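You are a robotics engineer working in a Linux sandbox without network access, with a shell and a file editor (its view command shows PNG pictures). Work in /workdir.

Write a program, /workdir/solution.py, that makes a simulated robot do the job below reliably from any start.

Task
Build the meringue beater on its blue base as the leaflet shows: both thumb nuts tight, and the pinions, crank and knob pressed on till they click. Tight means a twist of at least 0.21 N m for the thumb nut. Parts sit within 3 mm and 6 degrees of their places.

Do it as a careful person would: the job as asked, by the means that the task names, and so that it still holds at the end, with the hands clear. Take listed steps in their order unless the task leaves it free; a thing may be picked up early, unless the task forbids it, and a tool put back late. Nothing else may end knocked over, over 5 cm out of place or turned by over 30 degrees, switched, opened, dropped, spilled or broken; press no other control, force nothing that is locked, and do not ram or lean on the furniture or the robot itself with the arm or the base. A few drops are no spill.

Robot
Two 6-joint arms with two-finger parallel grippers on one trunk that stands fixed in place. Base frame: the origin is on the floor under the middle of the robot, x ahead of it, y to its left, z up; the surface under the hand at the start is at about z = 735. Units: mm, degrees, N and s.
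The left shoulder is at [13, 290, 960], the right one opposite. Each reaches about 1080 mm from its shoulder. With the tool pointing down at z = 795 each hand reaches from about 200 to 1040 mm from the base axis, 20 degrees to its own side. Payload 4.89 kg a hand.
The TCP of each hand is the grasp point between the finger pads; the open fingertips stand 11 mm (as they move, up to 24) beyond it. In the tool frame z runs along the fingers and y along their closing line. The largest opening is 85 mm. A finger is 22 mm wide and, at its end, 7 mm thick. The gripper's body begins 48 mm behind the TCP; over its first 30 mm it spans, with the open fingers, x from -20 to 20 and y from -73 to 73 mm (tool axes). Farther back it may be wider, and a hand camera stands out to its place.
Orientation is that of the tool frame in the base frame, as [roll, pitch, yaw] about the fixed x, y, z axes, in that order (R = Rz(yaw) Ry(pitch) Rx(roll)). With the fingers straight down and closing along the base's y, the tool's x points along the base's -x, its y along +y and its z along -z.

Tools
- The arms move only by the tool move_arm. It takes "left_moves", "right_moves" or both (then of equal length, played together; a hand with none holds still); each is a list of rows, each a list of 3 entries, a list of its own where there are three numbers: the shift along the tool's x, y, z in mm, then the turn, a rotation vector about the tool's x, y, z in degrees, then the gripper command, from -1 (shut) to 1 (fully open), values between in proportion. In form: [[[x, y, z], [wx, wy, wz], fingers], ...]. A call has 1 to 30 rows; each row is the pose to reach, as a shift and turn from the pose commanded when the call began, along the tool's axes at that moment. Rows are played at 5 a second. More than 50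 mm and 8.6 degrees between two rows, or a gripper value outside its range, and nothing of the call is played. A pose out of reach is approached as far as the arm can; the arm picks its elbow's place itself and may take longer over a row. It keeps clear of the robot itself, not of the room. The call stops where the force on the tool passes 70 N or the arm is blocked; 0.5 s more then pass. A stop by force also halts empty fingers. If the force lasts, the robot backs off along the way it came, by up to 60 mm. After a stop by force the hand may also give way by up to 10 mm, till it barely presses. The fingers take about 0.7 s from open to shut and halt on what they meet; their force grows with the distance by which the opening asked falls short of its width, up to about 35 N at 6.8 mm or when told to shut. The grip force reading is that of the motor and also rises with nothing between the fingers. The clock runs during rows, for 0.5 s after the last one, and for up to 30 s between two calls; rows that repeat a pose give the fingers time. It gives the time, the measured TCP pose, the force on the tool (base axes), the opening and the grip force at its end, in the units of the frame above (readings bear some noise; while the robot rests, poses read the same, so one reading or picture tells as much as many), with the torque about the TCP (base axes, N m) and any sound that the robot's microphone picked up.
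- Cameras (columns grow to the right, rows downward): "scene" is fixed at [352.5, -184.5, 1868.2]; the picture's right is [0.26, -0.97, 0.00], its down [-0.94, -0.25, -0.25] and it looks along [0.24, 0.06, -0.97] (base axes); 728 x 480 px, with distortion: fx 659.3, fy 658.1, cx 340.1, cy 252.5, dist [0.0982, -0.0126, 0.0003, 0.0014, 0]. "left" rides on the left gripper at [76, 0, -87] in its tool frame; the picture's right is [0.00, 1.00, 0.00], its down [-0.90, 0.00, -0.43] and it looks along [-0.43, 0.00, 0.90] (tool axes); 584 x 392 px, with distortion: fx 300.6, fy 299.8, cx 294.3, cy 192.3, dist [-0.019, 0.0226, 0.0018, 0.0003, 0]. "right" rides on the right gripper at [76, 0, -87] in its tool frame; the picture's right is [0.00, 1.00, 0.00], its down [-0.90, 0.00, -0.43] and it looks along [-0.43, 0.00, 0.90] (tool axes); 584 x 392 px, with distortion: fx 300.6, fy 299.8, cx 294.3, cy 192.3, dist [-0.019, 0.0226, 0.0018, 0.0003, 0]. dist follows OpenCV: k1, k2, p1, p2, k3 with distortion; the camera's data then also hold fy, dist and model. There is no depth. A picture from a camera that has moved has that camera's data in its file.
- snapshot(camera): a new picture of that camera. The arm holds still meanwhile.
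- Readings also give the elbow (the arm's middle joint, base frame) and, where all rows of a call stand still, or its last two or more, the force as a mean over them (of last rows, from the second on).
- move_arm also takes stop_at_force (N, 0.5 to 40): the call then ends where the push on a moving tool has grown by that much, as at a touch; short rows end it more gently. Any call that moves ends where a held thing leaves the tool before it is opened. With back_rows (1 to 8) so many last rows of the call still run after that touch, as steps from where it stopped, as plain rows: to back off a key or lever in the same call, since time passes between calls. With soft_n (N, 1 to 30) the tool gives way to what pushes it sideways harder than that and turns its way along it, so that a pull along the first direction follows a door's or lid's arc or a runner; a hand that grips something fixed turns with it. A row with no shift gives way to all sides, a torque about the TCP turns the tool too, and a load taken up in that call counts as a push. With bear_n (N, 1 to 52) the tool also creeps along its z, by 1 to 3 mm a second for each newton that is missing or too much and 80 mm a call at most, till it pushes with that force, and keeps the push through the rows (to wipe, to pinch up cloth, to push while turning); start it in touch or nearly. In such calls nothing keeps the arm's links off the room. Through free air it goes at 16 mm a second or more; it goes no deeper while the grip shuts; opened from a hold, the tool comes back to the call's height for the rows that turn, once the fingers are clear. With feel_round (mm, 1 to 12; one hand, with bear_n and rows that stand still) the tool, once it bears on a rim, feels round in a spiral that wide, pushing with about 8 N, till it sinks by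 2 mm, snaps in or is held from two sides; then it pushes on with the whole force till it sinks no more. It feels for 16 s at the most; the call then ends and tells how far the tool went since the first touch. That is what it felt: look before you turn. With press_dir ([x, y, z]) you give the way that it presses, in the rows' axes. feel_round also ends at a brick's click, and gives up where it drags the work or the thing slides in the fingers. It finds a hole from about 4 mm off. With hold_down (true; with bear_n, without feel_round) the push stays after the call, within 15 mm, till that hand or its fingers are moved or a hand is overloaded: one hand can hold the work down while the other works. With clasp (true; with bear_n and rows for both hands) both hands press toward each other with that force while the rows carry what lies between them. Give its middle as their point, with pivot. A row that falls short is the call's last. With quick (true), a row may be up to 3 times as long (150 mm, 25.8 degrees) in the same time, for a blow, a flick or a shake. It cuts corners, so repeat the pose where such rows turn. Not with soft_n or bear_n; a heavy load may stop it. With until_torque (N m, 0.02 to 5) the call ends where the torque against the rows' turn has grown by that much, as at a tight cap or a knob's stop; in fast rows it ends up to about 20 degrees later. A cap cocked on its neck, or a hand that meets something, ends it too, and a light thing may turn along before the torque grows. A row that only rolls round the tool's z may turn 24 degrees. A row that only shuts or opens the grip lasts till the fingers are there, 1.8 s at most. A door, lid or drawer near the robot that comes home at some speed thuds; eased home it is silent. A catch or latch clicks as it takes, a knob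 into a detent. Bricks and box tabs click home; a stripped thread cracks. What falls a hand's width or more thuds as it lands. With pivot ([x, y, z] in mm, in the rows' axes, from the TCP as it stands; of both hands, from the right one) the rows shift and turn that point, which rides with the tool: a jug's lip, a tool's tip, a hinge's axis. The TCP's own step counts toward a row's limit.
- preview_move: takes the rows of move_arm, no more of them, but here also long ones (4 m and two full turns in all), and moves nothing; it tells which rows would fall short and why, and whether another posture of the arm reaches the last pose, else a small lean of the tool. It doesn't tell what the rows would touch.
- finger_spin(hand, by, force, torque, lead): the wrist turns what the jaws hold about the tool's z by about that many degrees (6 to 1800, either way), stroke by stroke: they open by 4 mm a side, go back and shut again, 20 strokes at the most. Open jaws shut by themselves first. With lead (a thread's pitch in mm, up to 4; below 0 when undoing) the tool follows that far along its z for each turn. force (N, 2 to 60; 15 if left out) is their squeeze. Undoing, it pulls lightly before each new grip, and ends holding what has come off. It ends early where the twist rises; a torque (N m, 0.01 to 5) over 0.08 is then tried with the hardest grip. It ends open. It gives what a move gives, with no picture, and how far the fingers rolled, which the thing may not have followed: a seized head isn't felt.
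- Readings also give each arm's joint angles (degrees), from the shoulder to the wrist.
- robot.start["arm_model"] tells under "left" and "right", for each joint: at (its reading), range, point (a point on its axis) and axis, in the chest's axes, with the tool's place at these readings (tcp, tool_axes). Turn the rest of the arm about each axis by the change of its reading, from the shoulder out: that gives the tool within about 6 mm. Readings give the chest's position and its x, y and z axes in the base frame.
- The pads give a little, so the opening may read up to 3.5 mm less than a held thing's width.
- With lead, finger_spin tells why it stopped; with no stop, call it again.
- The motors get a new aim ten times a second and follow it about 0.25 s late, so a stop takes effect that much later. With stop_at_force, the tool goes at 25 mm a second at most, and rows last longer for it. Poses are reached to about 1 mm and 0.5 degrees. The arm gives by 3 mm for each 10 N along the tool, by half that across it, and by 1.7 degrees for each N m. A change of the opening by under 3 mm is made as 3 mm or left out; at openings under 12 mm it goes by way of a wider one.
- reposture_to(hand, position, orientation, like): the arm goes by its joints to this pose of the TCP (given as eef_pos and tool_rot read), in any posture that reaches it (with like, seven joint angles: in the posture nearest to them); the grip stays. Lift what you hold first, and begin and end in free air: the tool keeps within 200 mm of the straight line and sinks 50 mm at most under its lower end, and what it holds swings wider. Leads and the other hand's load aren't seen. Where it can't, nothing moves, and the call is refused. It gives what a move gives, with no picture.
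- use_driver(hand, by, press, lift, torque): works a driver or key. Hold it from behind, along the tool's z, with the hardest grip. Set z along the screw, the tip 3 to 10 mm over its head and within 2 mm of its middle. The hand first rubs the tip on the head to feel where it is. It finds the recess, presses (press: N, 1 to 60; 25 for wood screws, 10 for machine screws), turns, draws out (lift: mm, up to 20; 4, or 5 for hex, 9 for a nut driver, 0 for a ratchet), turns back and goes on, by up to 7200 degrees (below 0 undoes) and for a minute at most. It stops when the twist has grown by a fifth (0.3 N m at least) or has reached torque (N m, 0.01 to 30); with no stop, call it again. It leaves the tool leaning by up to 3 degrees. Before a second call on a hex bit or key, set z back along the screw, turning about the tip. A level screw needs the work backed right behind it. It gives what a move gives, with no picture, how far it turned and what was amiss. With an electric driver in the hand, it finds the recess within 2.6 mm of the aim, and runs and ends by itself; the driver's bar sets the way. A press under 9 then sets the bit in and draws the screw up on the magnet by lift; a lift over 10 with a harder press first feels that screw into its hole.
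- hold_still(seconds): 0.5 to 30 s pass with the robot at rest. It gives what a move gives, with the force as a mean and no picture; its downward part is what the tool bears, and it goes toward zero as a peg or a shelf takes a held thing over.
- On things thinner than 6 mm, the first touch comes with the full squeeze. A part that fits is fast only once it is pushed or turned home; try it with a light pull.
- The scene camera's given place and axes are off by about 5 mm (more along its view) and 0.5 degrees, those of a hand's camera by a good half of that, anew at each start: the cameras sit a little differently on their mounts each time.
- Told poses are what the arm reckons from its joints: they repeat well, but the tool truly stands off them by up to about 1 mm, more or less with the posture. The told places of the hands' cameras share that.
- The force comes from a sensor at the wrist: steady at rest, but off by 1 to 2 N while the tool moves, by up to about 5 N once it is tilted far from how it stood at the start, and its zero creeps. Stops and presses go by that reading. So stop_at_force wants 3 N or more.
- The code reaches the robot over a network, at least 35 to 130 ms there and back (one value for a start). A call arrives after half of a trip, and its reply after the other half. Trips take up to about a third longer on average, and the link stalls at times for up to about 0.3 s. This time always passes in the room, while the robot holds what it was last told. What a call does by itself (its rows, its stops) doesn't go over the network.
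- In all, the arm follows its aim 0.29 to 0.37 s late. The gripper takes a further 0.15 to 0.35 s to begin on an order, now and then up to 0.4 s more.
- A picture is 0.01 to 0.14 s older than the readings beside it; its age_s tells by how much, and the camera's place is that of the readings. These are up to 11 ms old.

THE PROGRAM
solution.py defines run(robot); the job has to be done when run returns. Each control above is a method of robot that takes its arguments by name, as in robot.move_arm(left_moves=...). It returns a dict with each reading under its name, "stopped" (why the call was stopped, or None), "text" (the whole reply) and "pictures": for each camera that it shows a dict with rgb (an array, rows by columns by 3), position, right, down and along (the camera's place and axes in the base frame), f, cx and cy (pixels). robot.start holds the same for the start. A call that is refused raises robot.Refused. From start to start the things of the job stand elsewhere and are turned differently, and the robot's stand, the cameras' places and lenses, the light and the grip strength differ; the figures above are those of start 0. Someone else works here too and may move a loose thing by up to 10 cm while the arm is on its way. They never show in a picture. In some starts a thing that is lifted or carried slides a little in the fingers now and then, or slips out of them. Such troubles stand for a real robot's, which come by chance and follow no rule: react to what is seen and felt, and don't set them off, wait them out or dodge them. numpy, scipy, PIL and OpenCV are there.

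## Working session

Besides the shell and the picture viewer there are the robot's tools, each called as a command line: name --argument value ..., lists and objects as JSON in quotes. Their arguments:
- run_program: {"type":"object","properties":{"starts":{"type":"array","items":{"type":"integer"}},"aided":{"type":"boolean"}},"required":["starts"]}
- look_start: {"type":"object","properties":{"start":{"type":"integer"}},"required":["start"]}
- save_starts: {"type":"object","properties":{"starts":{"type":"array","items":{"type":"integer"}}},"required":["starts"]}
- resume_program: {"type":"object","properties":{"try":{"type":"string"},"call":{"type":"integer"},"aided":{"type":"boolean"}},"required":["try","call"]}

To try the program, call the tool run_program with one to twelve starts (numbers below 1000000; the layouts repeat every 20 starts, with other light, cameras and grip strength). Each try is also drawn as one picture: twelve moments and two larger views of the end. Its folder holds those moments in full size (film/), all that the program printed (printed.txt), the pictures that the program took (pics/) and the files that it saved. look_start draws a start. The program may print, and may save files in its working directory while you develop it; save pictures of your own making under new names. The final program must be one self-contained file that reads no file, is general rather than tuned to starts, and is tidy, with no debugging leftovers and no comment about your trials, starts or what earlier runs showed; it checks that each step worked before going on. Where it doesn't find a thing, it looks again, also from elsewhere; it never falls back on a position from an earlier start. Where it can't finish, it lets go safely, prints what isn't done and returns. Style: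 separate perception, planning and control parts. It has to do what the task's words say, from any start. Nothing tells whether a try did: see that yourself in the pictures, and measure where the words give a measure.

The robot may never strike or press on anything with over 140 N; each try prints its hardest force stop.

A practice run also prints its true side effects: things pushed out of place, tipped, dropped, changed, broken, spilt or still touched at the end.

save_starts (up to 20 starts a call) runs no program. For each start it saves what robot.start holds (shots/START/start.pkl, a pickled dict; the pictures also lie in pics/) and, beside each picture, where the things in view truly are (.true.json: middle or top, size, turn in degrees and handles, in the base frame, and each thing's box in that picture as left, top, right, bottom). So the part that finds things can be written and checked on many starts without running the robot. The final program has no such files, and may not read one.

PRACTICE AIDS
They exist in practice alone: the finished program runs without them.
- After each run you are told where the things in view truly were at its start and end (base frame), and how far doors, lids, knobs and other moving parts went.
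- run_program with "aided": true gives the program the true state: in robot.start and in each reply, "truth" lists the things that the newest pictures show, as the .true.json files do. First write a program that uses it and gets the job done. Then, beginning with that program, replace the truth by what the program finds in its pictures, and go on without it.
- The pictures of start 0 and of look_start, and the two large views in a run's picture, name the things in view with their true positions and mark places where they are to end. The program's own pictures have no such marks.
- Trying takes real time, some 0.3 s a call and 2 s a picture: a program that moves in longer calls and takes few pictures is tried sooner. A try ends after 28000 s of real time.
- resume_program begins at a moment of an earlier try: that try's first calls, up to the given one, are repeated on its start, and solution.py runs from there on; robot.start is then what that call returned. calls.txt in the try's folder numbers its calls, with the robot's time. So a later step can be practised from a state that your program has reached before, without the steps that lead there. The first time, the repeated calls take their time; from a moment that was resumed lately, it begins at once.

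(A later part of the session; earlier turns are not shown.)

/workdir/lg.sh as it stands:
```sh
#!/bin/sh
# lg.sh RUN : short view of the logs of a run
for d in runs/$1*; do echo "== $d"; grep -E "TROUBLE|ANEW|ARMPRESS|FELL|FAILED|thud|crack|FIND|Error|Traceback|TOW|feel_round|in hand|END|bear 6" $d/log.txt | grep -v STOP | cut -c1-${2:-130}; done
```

```bash
cd /workdir && sh lg.sh 018 150; grep -E " seat True" runs/018_start8/log.txt | awk '{print $1,$2,$0}' | sed -E 's/.*(p[0-9]+) seat True (\[[^]]*\]) base (.*) t[0-9.]+ .*/\1 \2 \3/' | awk 'NR%3==1' | cut -c1-80; awk '/CARRY knob/{n++} n>=2' runs/018_start8/log.txt | tail -22 | cut -c1-170
```

```text
== runs/018_start1
  80.1    p9 in hand [ 1.1 -0.9  0.3] [ 0. -0. -0.] sup 0.57
 222.8    p25 in hand [-1.  -0.1 -0.5] [ 0. -0. -0.] sup 0.69
 635.7    bear 10 {'feel_round': 3} r [759.7 -27.5 941. ] w27.9 F[-0.1 -0.3  1.3] load [759.9 -27.3 179.6] h45.2 t0.2 stopped in row 6 (right hand): i
1322.1    bear 6 {} r [ 770.8 -161.5  972.5] w24.4 F[-0.5 -2.1  5.4] load [ 782.4 -158.5  198.6] h14.9 t0.2 
1323.8    FELL SHORT 3.2 r [ 770.9 -160.3  979.5] w24.4 F[-0.5  0.2 -1. ] load [ 782.3 -157.1  205.5] h15.1 t0.2
1329.7    bear 6 {} r [ 773.6 -159.6  975. ] w24.4 F[ 0.3 -0.5  5.3] load [ 785.2 -156.3  201.1] h15.1 t0.4 
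1331.1    FELL SHORT 3.4 r [ 773.6 -159.6  979.2] w24.4 F[-0.7  0.7 -1.2] load [ 785.  -156.3  205.2] h15.2 t0.3
1366.1 END
== runs/018_start13
  19.1 TOW 38.9 (array([-44.4, -11.9,   0. ]), (82.0, 0, 42))
  55.2    p7 FIND BEATER True [844.1 -86.7  -0.3] h174.1 t0.0
  73.1    FELL SHORT 3.7 r [ 716.3 -104.5  790.6] w14.1 F[10.3 -2.1  0.1] load [ 799.3 -100.7    0.6] h173.7 t0.1
  90.4    p10 FIND BEATER True [799.6 -92.3  -0.3] h179.6 t0.0
 123.7    p14 in hand [ 0.9 -0.4  1.4] [-0. -0.  0.] sup 0.45
 222.7    p25 in hand [-0.3 -0.2 -1.1] [-0. -0.  0.] sup 0.73
 269.3    p30 in hand [-1.1  0.1 -0.1] [-0. -0. -0.] sup 0.70
 921.1    bear 10 {'feel_round': 3} r [717.7 -92.1 941.4] w28.1 F[ 0.1  1.6 -0.5] load [718.3 -92.  179.2] h-15.1 t0.7 stopped in row 6 (right hand): 
1140.9    p94 in hand [-1.4  0.4  2.9] [ 0. -0.  0.] sup 0.47
1352.9 END
== runs/018_start2
  94.1    p11 in hand [ 0.7 -0.9  0.2] [ 0.  0. -0.] sup 0.49
 149.1    p17 in hand [ 0.8  0.1 -0.8] [ 0. -0.  0.] sup 0.72
 228.5    bear 10 {'feel_round': 3} r [810.3 -27.  893.3] w14.4 F[-0.1  0.7 -1. ] load [821.7 -26.3 132.2] h-88.7 t1.4 stopped in row 6 (right hand): 
 622.1    bear 10 {'feel_round': 3} l [820.3  56.1 941.3] w27.2 F[0.2 0.9 1.1] load [820.3  56.  179.8] h-13.5 t0.4 stopped in row 6 (left hand): it s
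1081.3 TROUBLE the crank slipped out of the fingers
1145.0 TROUBLE the crank slipped out of the fingers
1333.8 END
== runs/018_start8
 158.6    p16 in hand [-0.6  0.2  2. ] [-0. -0.  0.] sup 0.40
 217.6    FELL SHORT 2.1 l [536.1 177.7 769.9] w7.6 F[0.9 0.2 2.5] load [539.7  30.2  13.8] h92.4 t87.2
 257.4    p25 in hand [ 0.2  0.1 -1.3] [ 0. -0.  0.] sup 0.71
 336.1    bear 10 {'feel_round': 3} r [807.7 -95.7 896.3] w14.4 F[ 3.9 13.6  5.2] load [819.7 -95.7 136. ] h-90.9 t1.0 chest axes: [[1.0, 0.0, 0.0], [
 343.4    FELL SHORT 11.9 r [805.7 -97.8 944. ] w14.4 F[-1.2  7.  -3.4] load [817.3 -97.6 183.5] h-89.8 t0.3
 344.9    FELL SHORT 3.5 r [811.3 -97.6 957.4] w14.4 F[ 0.   0.5 -1.7] load [823.1 -98.4 197. ] h-92.2 t0.9
 366.9    bear 10 {'feel_round': 3} r [805.3 -96.1 893.6] w14.4 F[ 0.1 -0.4 -0.5] load [816.9 -96.  133.2] h-90.0 t0.3 stopped in row 6 (right hand): 
 551.7    p52 in hand [ 0.7 -0.1  2.4] [ 0. -0. -0.] sup 0.41
 573.7    FELL SHORT 3.2 r [805.8 -75.8 924.8] w0.0 F[-1.   0.1  6.9]
 613.1 TROUBLE the pinion slipped out of the fingers
 696.7    FELL SHORT 2.9 r [ 805.5 -117.8  924.8] w0.0 F[-1.   0.2  6.5]
1306.4    p101 in hand [-1.8  0.   4.4] [-0. -0.  0.] sup 0.65
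1429.4    bear 6 {} r [ 826.8 -148.8  967.7] w24.5 F[ 2.9 -0.2  1.9] load [ 838.2 -145.7  193.6] h15.0 t0.1 
1446.6 TROUBLE the fingertips missed the knob
1490.1    FELL SHORT 3.3 r [ 839. -146.  980.] w0.0 F[ 0.7 -0.2  6.4]
1505.6 END
p15 [ 0.2 -0.2  0.1] [821.3 -95.2   0.3] h-91.9
p26 [-0.5  0.2  0.5] [820.8 -95.   -0.2] h-92.0
p33 [-3.7 -1.5 -0. ] [818.1 -96.7   0.3] h-90.0
p42 [-0.4  0.5 -0.9] [817.5 -96.7  -0.6] h-90.0
p52 [0.7 0.4 0.8] [818.1 -96.4   0.4] h-90.0
p65 [-0.6  0.6 -0.4] [817.9 -96.2   0.2] h-90.1
p73 [ 0.1  0.1 -0.5] [818.2 -96.7   0.3] h-90.1
p80 [-0.3  0.2  0.1] [818.1 -95.8  -0.7] h-90.2
p88 [ 0.1 -0.4 -0.6] [818.1 -96.8   0.2] h-89.9
p96 [-0.2 -1.8 -1.1] [818.1 -97.   -0.9] h-90.3
p108 [0.9 1.  0.9] [818.5 -96.4   0. ] h-90.2
p116 [-0.2  0.2 -0.2] [818.9 -96.4   0.8] h-90.2
1407.5    p114 refit [-0.  -0.3  0.1] [-0. -0. -0.] [ 522.2 -182.3    9.2] h-86.9 t81.5
1414.6   took knob lean 40 r [ 523.6 -219.4  762. ] w24.5 F[ 2.6 -0.6  3.6] load [ 522.2 -182.6    9.3] h-86.9 t81.5
1421.9    p115 seat True [ 0.2 -0.1  0.1] base [819.1 -96.5   1. ] h-90.2 t0.0 host [  0.6  19.9 176.3] h-0.4 t0.1
1424.1    p116 seat True [-0.2  0.2 -0.2] base [818.9 -96.4   0.8] h-90.2 t0.0 host [  0.5  20.  176.3] h-0.4 t0.2
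1427.4    touch short 17.8 r [ 826.7 -148.5  973.7] w24.5 F[2.8 0.1 1.1] load [ 838.1 -145.4  199.6] h15.0 t0.1
1429.4    bear 6 {} r [ 826.8 -148.8  967.7] w24.5 F[ 2.9 -0.2  1.9] load [ 838.2 -145.7  193.6] h15.0 t0.1 
1429.4   let go r [ 826.8 -148.8  967.7] w24.5 F[ 2.9 -0.2  1.9] load [ 838.2 -145.7  193.6] h15.0 t0.1
1434.6   p117 seated knob True [ 1.2 -0.7  7.2] tilt 1.3 yaw 63.2 sup 0.33 col 1.00 | true z 938 tilt 2
1434.6 PRESS knob
1439.9    p118 seat True [-0.4 -0.5 -1. ] base [818.4 -97.   -0.2] h-90.3 t0.0 host [  0.5  20.  176.3] h-0.4 t0.2
1446.6 TROUBLE the fingertips missed the knob
1446.6 recover
1452.0   p119 seated knob False [ 1.2 -0.7  7.2] tilt 1.3 yaw 63.2 sup 0.00 col 1.00 | true z 938 tilt 2
1468.0   p121 seated knob True [ 0.1 -0.7  2.6] tilt 0.3 yaw -125.8 sup 0.41 col 1.00 | true z 938 tilt 2
1468.0 PRESS knob
1483.4    p122 seat True [ 1.1 -0.4 -0.9] base [818.7 -96.3   0. ] h-90.2 t0.0 host [  0.5  20.  176.3] h-0.4 t0.2
1490.1    FELL SHORT 3.3 r [ 839. -146.  980.] w0.0 F[ 0.7 -0.2  6.4]
1492.4    HEARD snap
1492.4    bear 20 {'rows': 8} r [ 839.  -146.5  978.2] w0.0 F[ 0.7 -2.1 19.2] 
1496.1   p123 seated knob True [-0.4 -1.2  2.3] tilt 0.4 yaw -128.7 sup 0.47 col 1.00 | true z 937 tilt 2
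1496.1 recover
1505.6 END
```

```bash
cd /workdir && awk '/CARRY deck/{f=1} /CARRY whisk/{if(f)exit} f' runs/018_start8/log.txt | grep -v STOP | cut -c1-160; echo; awk '/CARRY deck/{f=1} /CARRY whisk/{if(f)exit} f' runs/018_start2/log.txt | grep -v STOP | cut -c1-160; grep -h "touch short" runs/01[678]*/log.txt | grep "w14.[3-5] F.*load" | cut -c1-140;  echo; awk '/CARRY knob/{n++} n>=2' runs/018_start1/log.txt | grep -v STOP | cut -c1-170 | head -24
```

```text
 270.1 CARRY deck R lean 0 cost 2 from [ 891.3 -335.1] to seat
 288.0    p29 detect deck 1.73/0.86@891,-335 1.07/0.47@891,-335
 294.3    p30 refit [ 0.1 -0.1  0.6] [-0.   0.1  0.1] [ 890.7 -335.4    0.1] h-90.1 t0.0
 301.1   took deck lean 0 r [ 879.2 -335.4  761.3] w14.4 F[0.4 0.1 0.7] load [ 890.7 -335.5    0.7] h-90.0 t0.1
 306.7    p31 seat True [ 0.4 -0.6  0.3] base [821.2 -95.5   0.1] h-91.9 t0.0 
 308.9    p32 seat True [0.5 0.3 0.2] base [821.7 -95.2   0.3] h-91.9 t0.0 
 313.7    touch short 42.0 r [809.5 -94.8 930.8] w14.4 F[-0.6 -0.2 -0.2] load [821.  -95.2 170.3] h-91.9 t0.1
 315.6    bear 10 {} r [809.4 -95.1 920.9] w14.4 F[-3.   0.   0.4] load [820.9 -95.4 160.4] h-91.9 t0.2 
 336.1    bear 10 {'feel_round': 3} r [807.7 -95.7 896.3] w14.4 F[ 3.9 13.6  5.2] load [819.7 -95.7 136. ] h-90.9 t1.0 chest axes: [[1.0, 0.0, 0.0], [0.0, 1.0, 
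 338.5    bear 17 {'rows': 8} r [807.6 -95.9 896. ] w14.4 F[ 0.8 13.6 14.9] load [819.6 -95.8 135.7] h-90.9 t1.1 
 343.4    FELL SHORT 11.9 r [805.7 -97.8 944. ] w14.4 F[-1.2  7.  -3.4] load [817.3 -97.6 183.5] h-89.8 t0.3
 344.9    FELL SHORT 3.5 r [811.3 -97.6 957.4] w14.4 F[ 0.   0.5 -1.7] load [823.1 -98.4 197. ] h-92.2 t0.9
 344.9    p33 seat True [-3.7 -1.5 -0. ] base [818.1 -96.7   0.3] h-90.0 t0.0 
 354.4    touch short 7.0 r [806.3 -96.7 895.8] w14.4 F[0.4 0.1 0.9] load [818.  -96.6 135.4] h-90.0 t0.3
 356.3    bear 10 {} r [806.3 -96.7 895.7] w14.4 F[-1.5 -0.3  7.5] load [817.9 -96.7 135.3] h-90.0 t0.1 
 366.9    bear 10 {'feel_round': 3} r [805.3 -96.1 893.6] w14.4 F[ 0.1 -0.4 -0.5] load [816.9 -96.  133.2] h-90.0 t0.3 stopped in row 6 (right hand): it sank an
 369.3    bear 17 {'rows': 8} r [805.4 -96.1 893.2] w14.4 F[-3.4 -1.1 15.8] load [817.1 -96.  132.8] h-90.1 t0.4 
 369.3   let go r [805.4 -96.1 893.2] w14.4 F[-3.4 -1.1 15.8] load [817.1 -96.  132.8] h-90.1 t0.4
 375.5   p34 seated deck True [-0.5  0.7  0.5] tilt 0.1 yaw 0.1 sup 0.74 col 0.67 | true z 884 tilt 0

 162.6 CARRY deck R lean 0 cost 3 from [ 890.6 -284.9] to seat
 182.8    p21 detect deck 1.72/0.83@890,-285 1.08/0.47@890,-285
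 188.8    p22 refit [ 0.   0.  -0.2] [ 0.   0.1 -0. ] [ 890.3 -284.7    0. ] h-89.9 t0.0
 196.0   took deck lean 0 r [ 878.2 -285.   760.6] w14.4 F[0.1 0.1 1.6] load [ 890.3 -284.7   -0.2] h-89.9 t0.2
 203.9    p23 seat True [ 0.4  0.5 -0.2] base [822.9 -26.   -0.3] h-89.2 t0.0 
 206.1    p24 seat True [ 0.1 -0.3  0. ] base [822.9 -26.2  -0.3] h-89.2 t0.0 
 214.3    touch short 10.1 r [811.2 -26.1 898.7] w14.4 F[-0.9  0.2  0.4] load [823.2 -25.8 137.8] h-89.2 t0.3
 216.3    bear 10 {} r [810.9 -26.  897.4] w14.4 F[-5.8 -0.3  7.4] load [823.  -25.7 136.6] h-89.2 t0.5 
 228.5    bear 10 {'feel_round': 3} r [810.3 -27.  893.3] w14.4 F[-0.1  0.7 -1. ] load [821.7 -26.3 132.2] h-88.7 t1.4 stopped in row 6 (right hand): it sank an
 230.9    bear 17 {'rows': 8} r [810.4 -27.  892.7] w14.4 F[-2.5 -0.9 15.5] load [822.  -26.3 131.6] h-88.7 t1.2 
 230.9   let go r [810.4 -27.  892.7] w14.4 F[-2.5 -0.9 15.5] load [822.  -26.3 131.6] h-88.7 t1.2
 236.8   p25 seated deck True [-0.3  0.1 -0.2] tilt 0.2 yaw 0.5 sup 0.72 col 0.65 | true z 884 tilt 0
 285.0    touch short 3.2 r [ 748.2 -109.7  892.8] w14.5 F[0.6 0.1 0.8] load [ 760.7 -109.5  132.1] h-89.5 t0.1
 611.5    touch short 8.7 r [ 840.  -104.3  897.6] w14.4 F[-0.3  0.   1. ] load [ 852.3 -103.8  137.5] h-87.9 t0.6
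 632.8    touch short 7.2 r [ 840.1 -104.6  896.2] w14.4 F[ 1.7 -0.5 -1.3] load [ 852.2 -104.3  136.1] h-88.1 t0.4
 665.9    touch short 11.0 r [ 836.2 -104.6  898.9] w14.4 F[ 0.3 -0.3 -0.8] load [ 849.2 -104.3  139.9] h-88.3 t0.6
 688.9    touch short 3.4 r [ 587.1 -159.8  759.5] w14.4 F[-0.1  0.4  0.5] load [ 599.8 -159.8    0.4] h-90.2 t0.4
 741.1    touch short 9.3 r [ 836.6 -104.3  899.2] w14.4 F[-0.9  0.1 -0.9] load [ 848.8 -103.8  138. ] h-88.3 t0.2
 762.8    touch short 7.1 r [ 836.5 -104.7  897. ] w14.4 F[ 1.  -0.3 -0.8] load [ 848.9 -104.4  135.8] h-88.2 t0.4
 796.0    touch short 10.9 r [ 835.7 -106.8  900.8] w14.4 F[-1.2 -0.4 -0.1] load [ 847.9 -106.4  139.6] h-87.7 t0.1
 830.7    touch short 3.3 r [ 587.6 -160.3  761.5] w14.4 F[-0.2 -0.3 -1.7] load [ 599.8 -160.2    0.3] h-90.0 t0.2
 492.1    touch short 3.2 r [805.7 -80.5 893.2] w14.4 F[-0.6  0.1 -0.7] load [805.4 -92.4 132.3] h178.6 t0.1
 255.6    touch short 41.8 r [809.4 -94.9 932.1] w14.4 F[-0.7 -0.1 -1.6] load [821.1 -95.2 171.1] h-91.8 t0.2
 239.4    touch short 6.2 r [ 748.8 -109.1  895.5] w14.5 F[ 0.1 -0.6  1.1] load [ 760.8 -109.3  135.1] h-89.7 t0.6
 336.3    touch short 4.3 r [ 838.6 -111.6  893.9] w14.4 F[0.5 0.4 0.6] load [ 850.9 -111.1  133.2] h-88.2 t0.5
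 458.6    touch short 4.9 r [801.9 -79.9 894.5] w14.4 F[ 0.4 -0.1  1.6] load [801.7 -91.9 133.8] h179.0 t0.2
 691.9    touch short 5.0 r [809.6 -95.  894.5] w14.4 F[ 0.6 -0.3  1.6] load [821.8 -95.3 134.1] h-91.9 t0.2
 233.1    touch short 9.0 r [ 747.9 -109.7  897.1] w14.5 F[ 2.9 -0.9 -0.4] load [ 760.4 -109.8  136.8] h-89.5 t0.2
 280.4    touch short 6.6 r [799.2 -80.4 895.4] w14.4 F[-0.1 -0.3  1.2] load [799.2 -93.  134.7] h179.6 t0.1
 214.3    touch short 10.1 r [811.2 -26.1 898.7] w14.4 F[-0.9  0.2  0.4] load [823.2 -25.8 137.8] h-89.2 t0.3
 313.7    touch short 42.0 r [809.5 -94.8 930.8] w14.4 F[-0.6 -0.2 -0.2] load [821.  -95.2 170.3] h-91.9 t0.1
 354.4    touch short 7.0 r [806.3 -96.7 895.8] w14.4 F[0.4 0.1 0.9] load [818.  -96.6 135.4] h-90.0 t0.3

1264.1 CARRY knob R lean 40 cost 10 from [ 500. -140.] to seat
1280.5    p107 seat True [ 0.1 -0.  -1.4] base [ 761.4 -109.4   -0.9] h-90.3 t0.0 host [  0.4  19.8 175.6] h1.9 t0.2
1292.1    p109 detect knob 1.21/0.58@503,-140 1.20/0.58@503,-140 0.72/0.25@503,-147
1301.1    p110 refit [-0. -0. -0.] [-0.  -0.  -0.1] [ 502.4 -121.9    8.9] h-87.9 t81.5
1307.9   took knob lean 40 r [ 503.3 -158.7  761.6] w24.4 F[ 0.2 -0.9  2. ] load [ 502.4 -121.9    8.9] h-88.0 t81.4
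1315.0    p111 seat True [-0.   0.4  0.1] base [ 762.2 -109.1   -0.9] h-90.1 t0.0 host [  0.4  20.  176.1] h0.6 t0.1
1317.1    p112 seat True [0.1 0.4 0.4] base [ 761.9 -108.8   -0.5] h-90.0 t0.0 host [  0.2  20.3 175.9] h0.6 t0.2
1320.2    touch short 19.1 r [ 770.8 -160.5  973.6] w24.4 F[-0.8 -0.6  0.3] load [ 782.1 -157.6  199.6] h15.1 t0.3
1322.1    bear 6 {} r [ 770.8 -161.5  972.5] w24.4 F[-0.5 -2.1  5.4] load [ 782.4 -158.5  198.6] h14.9 t0.2 
1323.8    FELL SHORT 3.2 r [ 770.9 -160.3  979.5] w24.4 F[-0.5  0.2 -1. ] load [ 782.3 -157.1  205.5] h15.1 t0.2
1324.8    p113 seat True [ 0.2 -0.1  0.2] base [ 761.9 -109.    -0.3] h-90.0 t0.0 host [  0.1  20.2 175.9] h1.0 t0.1
1327.8    touch short 20.7 r [ 773.7 -160.   975.4] w24.4 F[-0.6  0.1 -0.2] load [ 785.1 -156.7  201.4] h15.2 t0.3
1329.7    bear 6 {} r [ 773.6 -159.6  975. ] w24.4 F[ 0.3 -0.5  5.3] load [ 785.2 -156.3  201.1] h15.1 t0.4 
1331.1    FELL SHORT 3.4 r [ 773.6 -159.6  979.2] w24.4 F[-0.7  0.7 -1.2] load [ 785.  -156.3  205.2] h15.2 t0.3
1332.4    p114 seat True [-0.1 -0.6 -0.4] base [ 762.6 -108.7   -0.7] h-90.0 t0.0 host [  1.   20.2 176.1] h0.0 t0.3
1337.2    touch short 4.9 r [ 769.9 -161.6  959.2] w24.4 F[-0.7  0.2  0.9] load [ 781.7 -158.6  185.3] h14.7 t0.4
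1337.2   let go r [ 769.9 -161.6  959.2] w24.4 F[-0.7  0.2  0.9] load [ 781.7 -158.6  185.3] h14.7 t0.4
1342.2   p115 seated knob True [-0.1 -0.1  0.4] tilt 1.4 yaw 152.7 sup 0.58 col 1.00 | true z 938 tilt 2
1342.2 PRESS knob
1347.4    p116 seat True [-1.5 -0.6  0.9] base [ 761.2 -109.3    0.1] h-90.2 t0.0 host [  1.   20.2 176.1] h0.0 t0.3
1353.7    touch short 4.5 r [ 781.  -158.4  979.2] w0.0 F[-0.5  0.7  2.2]
1356.0    HEARD snap
1356.0    bear 20 {'rows': 8} r [ 781.6 -158.9  977.6] w0.0 F[-2.2 -2.9 19.9] 
1359.5   p117 seated knob True [ 0.  -0.7  0.7] tilt 0.8 yaw 53.7 sup 0.32 col 1.00 | true z 937 tilt 2
```

```bash
cd /workdir && ls && wc -l src/*.py
```

```text
__pycache__
all2.sh
build.py
c1.py
crop.py
d1.py
d2.py
d3.py
devlib.py
dims.py
dv.py
e1.py
e2.py
e3.py
e4.py
e5.py
e6.py
e7.py
ed.py
exp_lib.py
flt.sh
h1.py
h2.py
hooks.py
k1.py
k2.py
k3.py
k4.py
k5.py
lay.py
lg.sh
m1.py
m2.py
m3.py
m4.py
m5.py
m6.py
meas.py
ortho_dev.py
p0.py
p1.py
p2.py
pics
runs
s1.py
s2.py
s3.py
s4.py
s5.py
s6.py
s7.py
s8.py
s9.py
shots
solution.py
src
start0
state
t1.py
tmp
v.py
w.py
    13 src/00_head.py
   234 src/10_geometry.py
   283 src/20_parts.py
   233 src/30_vision.py
   236 src/35_survey.py
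   216 src/37_scene.py
   210 src/40_planning.py
   204 src/45_moves.py
   121 src/50_control.py
   466 src/60_job.py
  2216 total
```

```bash
cd /workdir && cat src/60_job.py
```

```text
# ----------------------------------------------------------------------------
# The job: look, take, set in, check
# ----------------------------------------------------------------------------

SURVEY_X, SURVEY_Y, SURVEY_Z = (400, 620, 840), 230, 1060
ATTEMPTS = 10
PROBES = [(0, 0), (1.6, 0), (-1.6, 0), (0, 1.4), (0, -1.4), (3.2, 0), (-3.2, 0)]    # along the view, and across it
ARM_GIVE = 4.0              # a pulling hand lags this far behind its aim


class Job:
    def __init__(self, robot):
        self.robot, self.scene = robot, Scene()
        self.hands = [Hand(robot, 'left', 1), Hand(robot, 'right', -1)]
        self.arms = [hand.arm for hand in self.hands]
        self.goal = pose()      # of the latest way that a hand set out on
        self.surveys = 0
        self.finished = []      # the steps whose part has clicked or come tight
        self.done = []

    # -- getting about --

    def hand_of(self, move):
        return self.hands[self.arms.index(move.arm)]

    def travel(self, hand, goal, opening):
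        self.goal = goal
        if opening < hand.opening:
            hand.set_jaws(opening)
        rows = route(self.scene, hand.arm, hand.tool, goal, hand.width, hand.load, hand.held)
        if rows is None:
            raise Trouble(f'the {hand.name} hand has no free way')
        hand.follow(rows)
        hand.set_jaws(opening)

    def park(self, hand):
        home = shift(310, 450 * hand.arm.side, 1080) @ turn(y=180)
        if hand.off(home) > 10:
            self.travel(hand, home, FULL_OPENING)

    def go(self, hand, goal, opening):
        """Brings a hand to a pose, once the other one is out of its way."""
        for other in self.hands:
            if other is not hand:
                self.park(other)
        self.travel(hand, goal, opening)

    def back_off(self, hand):
        """Draws the open hand back along its fingers."""
        away = hand.arm.backed_off(hand.tool)
        hand.play(hand.rows_to(hand.arm.nearest(hand.tool @ shift(z=-STRAIGHT)), 5))
        hand.move(away, 12)

    # -- looking --

    def look(self, body, distance, hand=None, count=1):
        """Pictures of a body from about that distance, from different sides."""
        marks = apply(body.pose, body.kind.shape.skin[::len(body.kind.shape.skin) // 30 + 1])
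        ignore = self.scene.beater if body.kind is BASE else [body]
        options = [(cost + 6 * (hand not in (None, each)), each, tool) for each in self.hands
                   for cost, tool in viewpoints(self.scene, each.arm, body.middle, distance, marks, ignore)]
        pictures = []
        for _, each, tool in sorted(options, key=lambda option: option[0]):
            eye = (tool @ each.mount)[:3, 3]
            if len(pictures) < count and all(norm(eye - picture.eye) > 0.4 * distance for picture in pictures):
                if route(self.scene, each.arm, each.tool, tool, FULL_OPENING):
                    self.go(each, tool, FULL_OPENING)
                    pictures.append(each.shoot())
                    hand = each
        if not pictures:
            raise Trouble(f'no camera gets a view of the {body.kind.name}')
        return pictures

    def locate(self, body, hand=None):
        """Looks closely at a body on the bench, and round about if it has gone. Returns the pictures."""
        if body.kind is BASE:
            return self.find_beater(hand)
        near = 130 + 0.55 * body.kind.shape.size
        for distance in (near, 300, near):
            pictures = self.look(body, distance, hand, count=2)
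            T, before = find_near(self.scene, body, pictures, self.scene.others(body)), body.middle
            if T is not None:
                self.scene.put(body, T)
                if distance == near and norm(body.middle - before) < 40:
                    return pictures
            elif distance != near:
                break
        self.scene.forget(body)
        raise Trouble(f'the {body.kind.name} is not where it was')

    def bench_pictures(self):
        """Pictures of the whole bench from above, with the hands turned differently each time."""
        roll, pictures = (0, 60, -60)[self.surveys % 3], []
        self.surveys += 1
        for hand in self.hands:
            shots = []
            for x in SURVEY_X:
                tool = shift(x, SURVEY_Y * hand.arm.side, SURVEY_Z) @ turn(z=roll * hand.arm.side) @ turn(y=180)
                self.go(hand, hand.arm.nearest(tool), FULL_OPENING)
                shots.append(hand.shoot())
            pictures += hand.calibrate(shots)
        return pictures

    def pick_out(self, kind, overview):
        """Adds to the scene the lacking things of a kind that an overview shows; doubtful ones after a closer look."""
        scene, looked_at = self.scene, []
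        for score, T in detect(overview, kind, scene.bodies):
            body = Body(kind, T)
            if scene.lacks(kind) and score >= 0.6 * kind.sure and not overlaps(body, scene.bodies + looked_at):
                if score < kind.sure and len(looked_at) < 3:
                    looked_at.append(body)
                    T = find_near(scene, body, self.look(body, 230, count=2), scene.bodies)
                elif score < kind.sure:
                    break
                if T is not None:
                    scene.put(body, T)

    def survey(self):
        """Looks for everything that is lacking."""
        scene = self.scene
        try:
            scene.floor = BENCH_Z + scene.unknown_height()
            pictures = self.bench_pictures()
            if scene.lacks(LEAFLET):
                scene.bench = find_bench(Overview(pictures, *WHOLE_AREA))
            for kind in filter(scene.lacks, SEARCH_ORDER):
                scene.floor = BENCH_Z + scene.unknown_height()
                self.pick_out(kind, scene.overview(pictures, *WHOLE_AREA, scene.bodies))
        finally:
            scene.floor = BENCH_Z
        return pictures

    def find_beater(self, hand=None):
        """Finds the beater after it has been moved."""
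        pictures = self.look(self.scene.base, 330, hand, count=2)
        if not (find_beater(self.scene, pictures) or track_beater(self.scene, pictures)):
            raise Trouble('the beater is not where it was')
        return pictures

    def sight(self, hand, step=None):
        """Checks, from where the hand is, how its load and the beater stand."""
        picture, scene = hand.shoot(), self.scene
        if hand.load:
            hand.held = seen_in_hand(picture, hand.load.kind, hand.held, hand.grip.point)
            hand.load.pose = hand.tool @ hand.held
            if norm(rotation_vector(inverse(hand.grip.held) @ hand.held)) > 12:
                hand.grip = replace(hand.grip, held=hand.held)
                raise Trouble(f'the {hand.load.kind.name} has swung in the fingers')
        if step and not find_seat(scene, step, [picture]):
            scene.beater_lost = True
            raise Trouble('the beater is not where it was')

    def inspect_seat(self, hand, step):
        """Looks at the place for a step's part from above."""
        body = self.scene.built.get(step.host, self.scene.base)
        if not find_seat(self.scene, step, self.look(body, 150 + 0.55 * body.kind.shape.size, hand, count=2)):
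            self.find_beater(hand)

    # -- handling --

    def grasp(self, hand, move):
        """Finds the body of a planned move precisely and shuts the hand on it."""
        scene, body, grip = self.scene, move.body, move.grip
        pictures = self.locate(body, hand)
        pick = stance(scene, hand.arm, body, Spot(body.pose), grip)[1]
        if pick is None or body.loose and not lifts_freely(scene, body):
            raise Trouble(f'the {body.kind.name} cannot be taken that way')
        self.go(hand, hand.arm.backed_off(pick), grip.opening)
        motion = refit_loose(scene, body, hand.shoot(), pictures)
        if motion is None:
            raise Trouble(f'the {body.kind.name} has moved')
        body.pose, pick = motion @ body.pose, motion @ pick
        self.close_in(hand, pick, grip)
        hand.take(body, grip.spun(inverse(pick) @ body.pose))

    def close_in(self, hand, tool, grip):
        """Brings the open fingers round a part, feeling its way."""
        hand.grip = grip
        if hand.feel(tool @ shift(z=-STRAIGHT), 5) > 3 or hand.feel(tool, 3) > 2.5:
            raise Trouble('the fingers met something on their way in')

    def carry(self, move, step=None):
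        """Takes a part and sets it down on the bench or into the beater."""
        hand = self.hand_of(move)
        if move.spot.seat and move.grip.lean > 20:
            self.inspect_seat(hand, step)
        self.grasp(hand, move)
        hand.move(hand.arm.nearest(shift(z=20) @ hand.tool), 4)
        if move.spot.seat:
            self.set_in(hand, step, self.hover_over_seat(hand, step))
        else:
            self.set_down(hand, move.spot)

    def hover(self, hand, spot, height):
        """Brings the load over a spot. Returns the turn about its axis with which it goes there."""
        tool = stance(self.scene, hand.arm, hand.load, spot, hand.grip)[1]
        if tool is None:
            raise Trouble(f'the {hand.load.kind.name} cannot be set down that way')
        aim = tool @ hand.grip.held
        self.go(hand, hand.arm.nearest(shift(z=height) @ aim @ inverse(hand.held)), 0)
        return inverse(spot.pose) @ aim

    def hover_over_seat(self, hand, step):
        """The same for the load's seat, which it follows if the beater has been moved."""
        for _ in range(3):
            seat = self.scene.seat(step)
            spin = self.hover(hand, Spot(seat, step.rise, seat=True), max(step.rise + 22, 205 - step.seat[2]))
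            self.sight(hand, step)
            if norm((self.scene.seat(step) - seat)[:3, 3]) < 10:
                return spin
        raise Trouble('the beater does not stand still')

    def set_down(self, hand, spot):
        body = hand.load
        aim = spot.pose @ self.hover(hand, spot, 45)
        self.sight(hand)
        hand.feel(shift(z=8) @ aim @ inverse(hand.held), 5)
        hand.feel(shift(z=-3) @ aim @ inverse(hand.held), 1.5, 4)
        if body.pose[2, 3] > aim[2, 3] + 12:
            raise Trouble('something lies where the part was to be set down')
        hand.let_go()
        self.scene.put(body, aim if spot.settled is None else spot.settled)
        self.back_off(hand)

    def set_in(self, hand, step, spin):
        """Lowers the held part onto its seat and lets go of it."""
        body = hand.load
        try:
            if not any(self.lower(hand, step, spin, probe) for probe in (PROBES if step.probe else [(0, 0)] * 3)):
                raise Trouble(f'the {step.name} does not go in')
        except Slip:
            body.pose = self.scene.seat(step) @ spin
        hand.let_go()
        self.scene.build_in(step, body)
        self.back_off(hand)

    def lower(self, hand, step, spin, probe):
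        """One go at sinking the held part from just above the beater. Returns whether it sank."""
        ahead = unit((hand.tool @ hand.mount)[:3, 2] * (1, 1, 0))
        offset = probe[0] * ahead + probe[1] * np.cross(UP, ahead)

        def tool(height):
            return shift(*(offset + height * UP)) @ self.scene.seat(step) @ spin @ inverse(hand.held)

        def height():
            return (hand.load.pose - self.scene.seat(step))[2, 3]

        hand.feel(tool(step.rise), 5)
        self.sight(hand, step)
        hand.feel(tool(step.rise - 3))
        hand.feel(tool(-4), 2 if step.rise < 70 else 4, 4 if step.probe else TOUCH)
        if height() > step.slack:
            hand.bear(6 if step.probe else 10)
        if height() > step.slack and not step.probe:
            hand.bear(10, feel_round=3)
        if step.push and height() < step.slack + 6:
            hand.bear(step.push, rows=8)
        if height() <= step.slack and not (step.probe and height() < -3):
            return True
        hand.feel(shift(z=step.rise - height()) @ hand.tool, 3, 15)
        return False

    def reach_for(self, step, choice):
        """Brings a hand to just above a part on the beater. Returns the hand, its pose on the part, and the grip."""
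        body = self.scene.built[step.name]
        move = plan_hold(self.scene, self.arms, step, choice)
        if move is None:
            raise Trouble(f'no hand reaches the {step.name}')
        hand, before = self.hand_of(move), body.pose
        self.go(hand, hand.arm.backed_off(move.pick), move.grip.opening)
        self.sight(hand, step)
        if norm((body.pose - before)[:3, 3]) > 10:
            raise Trouble('the beater has moved')
        return hand, shift(*(body.pose - before)[:3, 3]) @ move.pick, move.grip

    def set_in_anew(self, step):
        """Takes a part that has stuck on its way down, and lowers it again."""
        hand, tool, grip = self.reach_for(step, step.kind.grips)
        body = self.scene.built[step.name]
        self.close_in(hand, tool, grip)
        hand.take(body, grip.spun(inverse(tool) @ body.pose))
        self.scene.take_out(step)
        self.set_in(hand, step, turn(z=heading(body.pose) - heading(self.scene.base.pose) if body.kind.round else 0))
        return hand

    def check_seated(self, hand, step, slack):
        """Looks whether a step's part sits in its place, at most `slack` too high. Raises if it has gone."""
        scene, body = self.scene, self.scene.built[step.name]
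        if shows_built(scene, step, [hand.shoot()]) and sits_well(scene, step, slack):
            return True
        pictures = self.look(body, 150 + 0.55 * body.kind.shape.size, hand, count=2)
        if not track_beater(scene, pictures):
            pictures = self.find_beater(hand)
        if not shows_built(scene, step, pictures):
            scene.take_out(step)
            scene.put(body, fallen(body))
            self.finished = [other for other in self.finished if other is not step]
            raise Trouble(f'the {step.name} is not on the beater')
        return sits_well(scene, step, slack)

    def press(self, step):
        hand, tool, _ = self.reach_for(step, [step.press])
        hand.feel(tool @ shift(z=-10), 5)
        hand.feel(tool @ shift(z=6), 1.5)
        if hand.off(tool) > 5:
            raise Trouble(f'the fingertips missed the {step.name}')
        hand.press_home()
        self.back_off(hand)
        if not any(each.clicked for each in self.hands):
            raise Trouble(f'the {step.name} did not click')
        return hand

    def screw(self, step):
        hand, tool, grip = self.reach_for(step, [step.screw])
        self.close_in(hand, tool, grip)
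        tight = any(hand.spin(720) for _ in range(6))
        body = self.scene.built[step.name]
        body.pose = shift(z=(hand.tool - tool)[2, 3]) @ body.pose
        self.back_off(hand)
        if not tight:
            raise Trouble(f'the {step.name} did not come tight')
        return hand

    # -- the steps --

    def take_stock(self):
        """Finds all things, and which side of the base is its front."""
        pictures = self.survey()
        if any(self.scene.lacks(kind) for kind in SEARCH_ORDER):
            pictures += self.survey()
        if self.scene.lacks(BASE):
            raise Trouble('the base is not to be found')
        base = self.scene.base
        evidence = front_evidence(base, pictures, self.scene.others(base))
        if abs(evidence) < 0.2:
            evidence += front_evidence(base, self.look(base, 240, count=3), self.scene.others(base))
        if evidence < 0:
            base.pose = base.pose @ turn(z=180)

    def bring_within_reach(self):
        """Draws the base nearer where the hands could not press or screw on it."""
        scene = self.scene
        goal = tow_goal(scene, self.arms)
        for _ in range(5):
            move = out_of_reach(self.arms, scene.base.pose) > 1 and plan_tow(scene, self.arms, goal)
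            if not move:
                break
            hand, way = self.hand_of(move), (move.spot.pose - scene.base.pose)[:3, 3]
            self.grasp(hand, move)
            hand.feel(shift(*(way + ARM_GIVE * unit(way))) @ hand.tool, 2, 35)
            hand.let_go()
            self.back_off(hand)
            self.find_beater(hand)

    def make_room(self):
        """Moves the parts that the growing beater would hem in."""
        for body in hemmed_in(self.scene, self.arms):
            move = move_aside(self.scene, self.arms, body)
            if move:
                self.carry(move)

    def bring(self, step):
        """Brings a step's part to its seat, by way of the bench where need be. Returns the hand that did."""
        scene = self.scene
        for _ in range(6):
            move = plan_step(scene, self.arms, step)
            if move:
                self.carry(move, step)
                if move.spot.seat:
                    return self.hand_of(move)
            elif scene.lacks(step.kind):
                self.survey()
                if scene.lacks(step.kind):
                    break
            else:
                self.locate(next(body for body in scene.all(step.kind) if body.loose))
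        raise Trouble(f'the {step.kind.name} cannot be found or taken')

    def fit_part(self, step):
        """Does one step of the leaflet, or what is left of it."""
        hand = self.hands[0] if step.name in self.scene.built else self.bring(step)
        if not self.check_seated(hand, step, step.slack + 1.5):
            if step in self.finished or not self.check_seated(self.set_in_anew(step), step, step.slack + 2.5):
                raise Trouble(f'the {step.name} does not sit in its place')
        if step.press or step.screw:
            hand = self.press(step) if step.press else self.screw(step)
            self.finished.append(step)
            if not self.check_seated(hand, step, 3.5):
                raise Trouble(f'the {step.name} is not down on its seat')

    def put_away(self, hand):
        """Sets the held part down on a free place of the bench."""
        hand.feel(hand.arm.nearest(shift(z=25) @ hand.tool), 4, 15)
        spots = [(stance(self.scene, hand.arm, hand.load, spot, hand.grip)[0] + spot.risk, spot)
                 for spot in bench_spots(self.scene, hand.load)]
        if not spots:
            raise Trouble('there is no free place on the bench')
        self.set_down(hand, min(spots, key=lambda option: option[0])[1])

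    def recover(self):
        """Leaves both hands empty and clear of things, and finds what has been lost."""
        scene = self.scene
        for hand in self.hands:
            body = hand.load
            if body and body.loose and hand.holds(hand.grip):
                self.put_away(hand)
            elif body:
                hand.let_go()
                if body.loose:
                    scene.put(body, fallen(body))
            if min(gaps(scene, hand.arm, hand.tool[None], hand.width, leeway=5))[0] < 15:
                hand.set_jaws(max(hand.grip.opening if hand.grip else 0, hand.opening))
                self.back_off(hand)
            if body and body.loose:
                self.locate(body, hand)
        if scene.beater_lost:
            self.find_beater()
            scene.beater_lost = False

    def persist(self, action, *arguments):
        """Tries an action again and again, tidying up after each trouble and shunning what led to it."""
        self.scene.shunned.clear()
        for attempt in range(ATTEMPTS):
            try:
                if attempt:
                    self.recover()
                return action(*arguments)
            except Exception as trouble:
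                reason = str(trouble) if isinstance(trouble, Trouble) else repr(trouble)
                print(f'Trouble: {reason}.')
                self.scene.shunned.append(self.goal)
        raise Trouble(reason)

    def build(self):
        self.persist(self.take_stock)
        self.persist(self.bring_within_reach)
        with suppress(Trouble):
            self.persist(self.make_room)
        for step in STEPS:
            for hand in self.hands:
                hand.clicked = False
            self.persist(self.fit_part, step)
            self.done.append(step)

    def stand_clear(self):
        """Leaves both hands empty and out of the way. A part that finds no better place is set straight down."""
        with suppress(Trouble):
            self.persist(self.recover)
        for hand in self.hands:
            with suppress(Trouble):
                if hand.load:
                    hand.feel(shift(z=BENCH_Z - hand.tool[2, 3]) @ hand.tool)
                    hand.let_go()
                    self.back_off(hand)
                self.persist(self.park, hand)


def run(robot):
    job = Job(robot)
    try:
        job.build()
    except Trouble as trouble:
        print(f'Gave up: {trouble}.')
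    job.stand_clear()
    missing = [step.name for step in STEPS if step not in job.done]
    print(f'Not done: {", ".join(missing)}.' if missing else 'The beater is built.')
```

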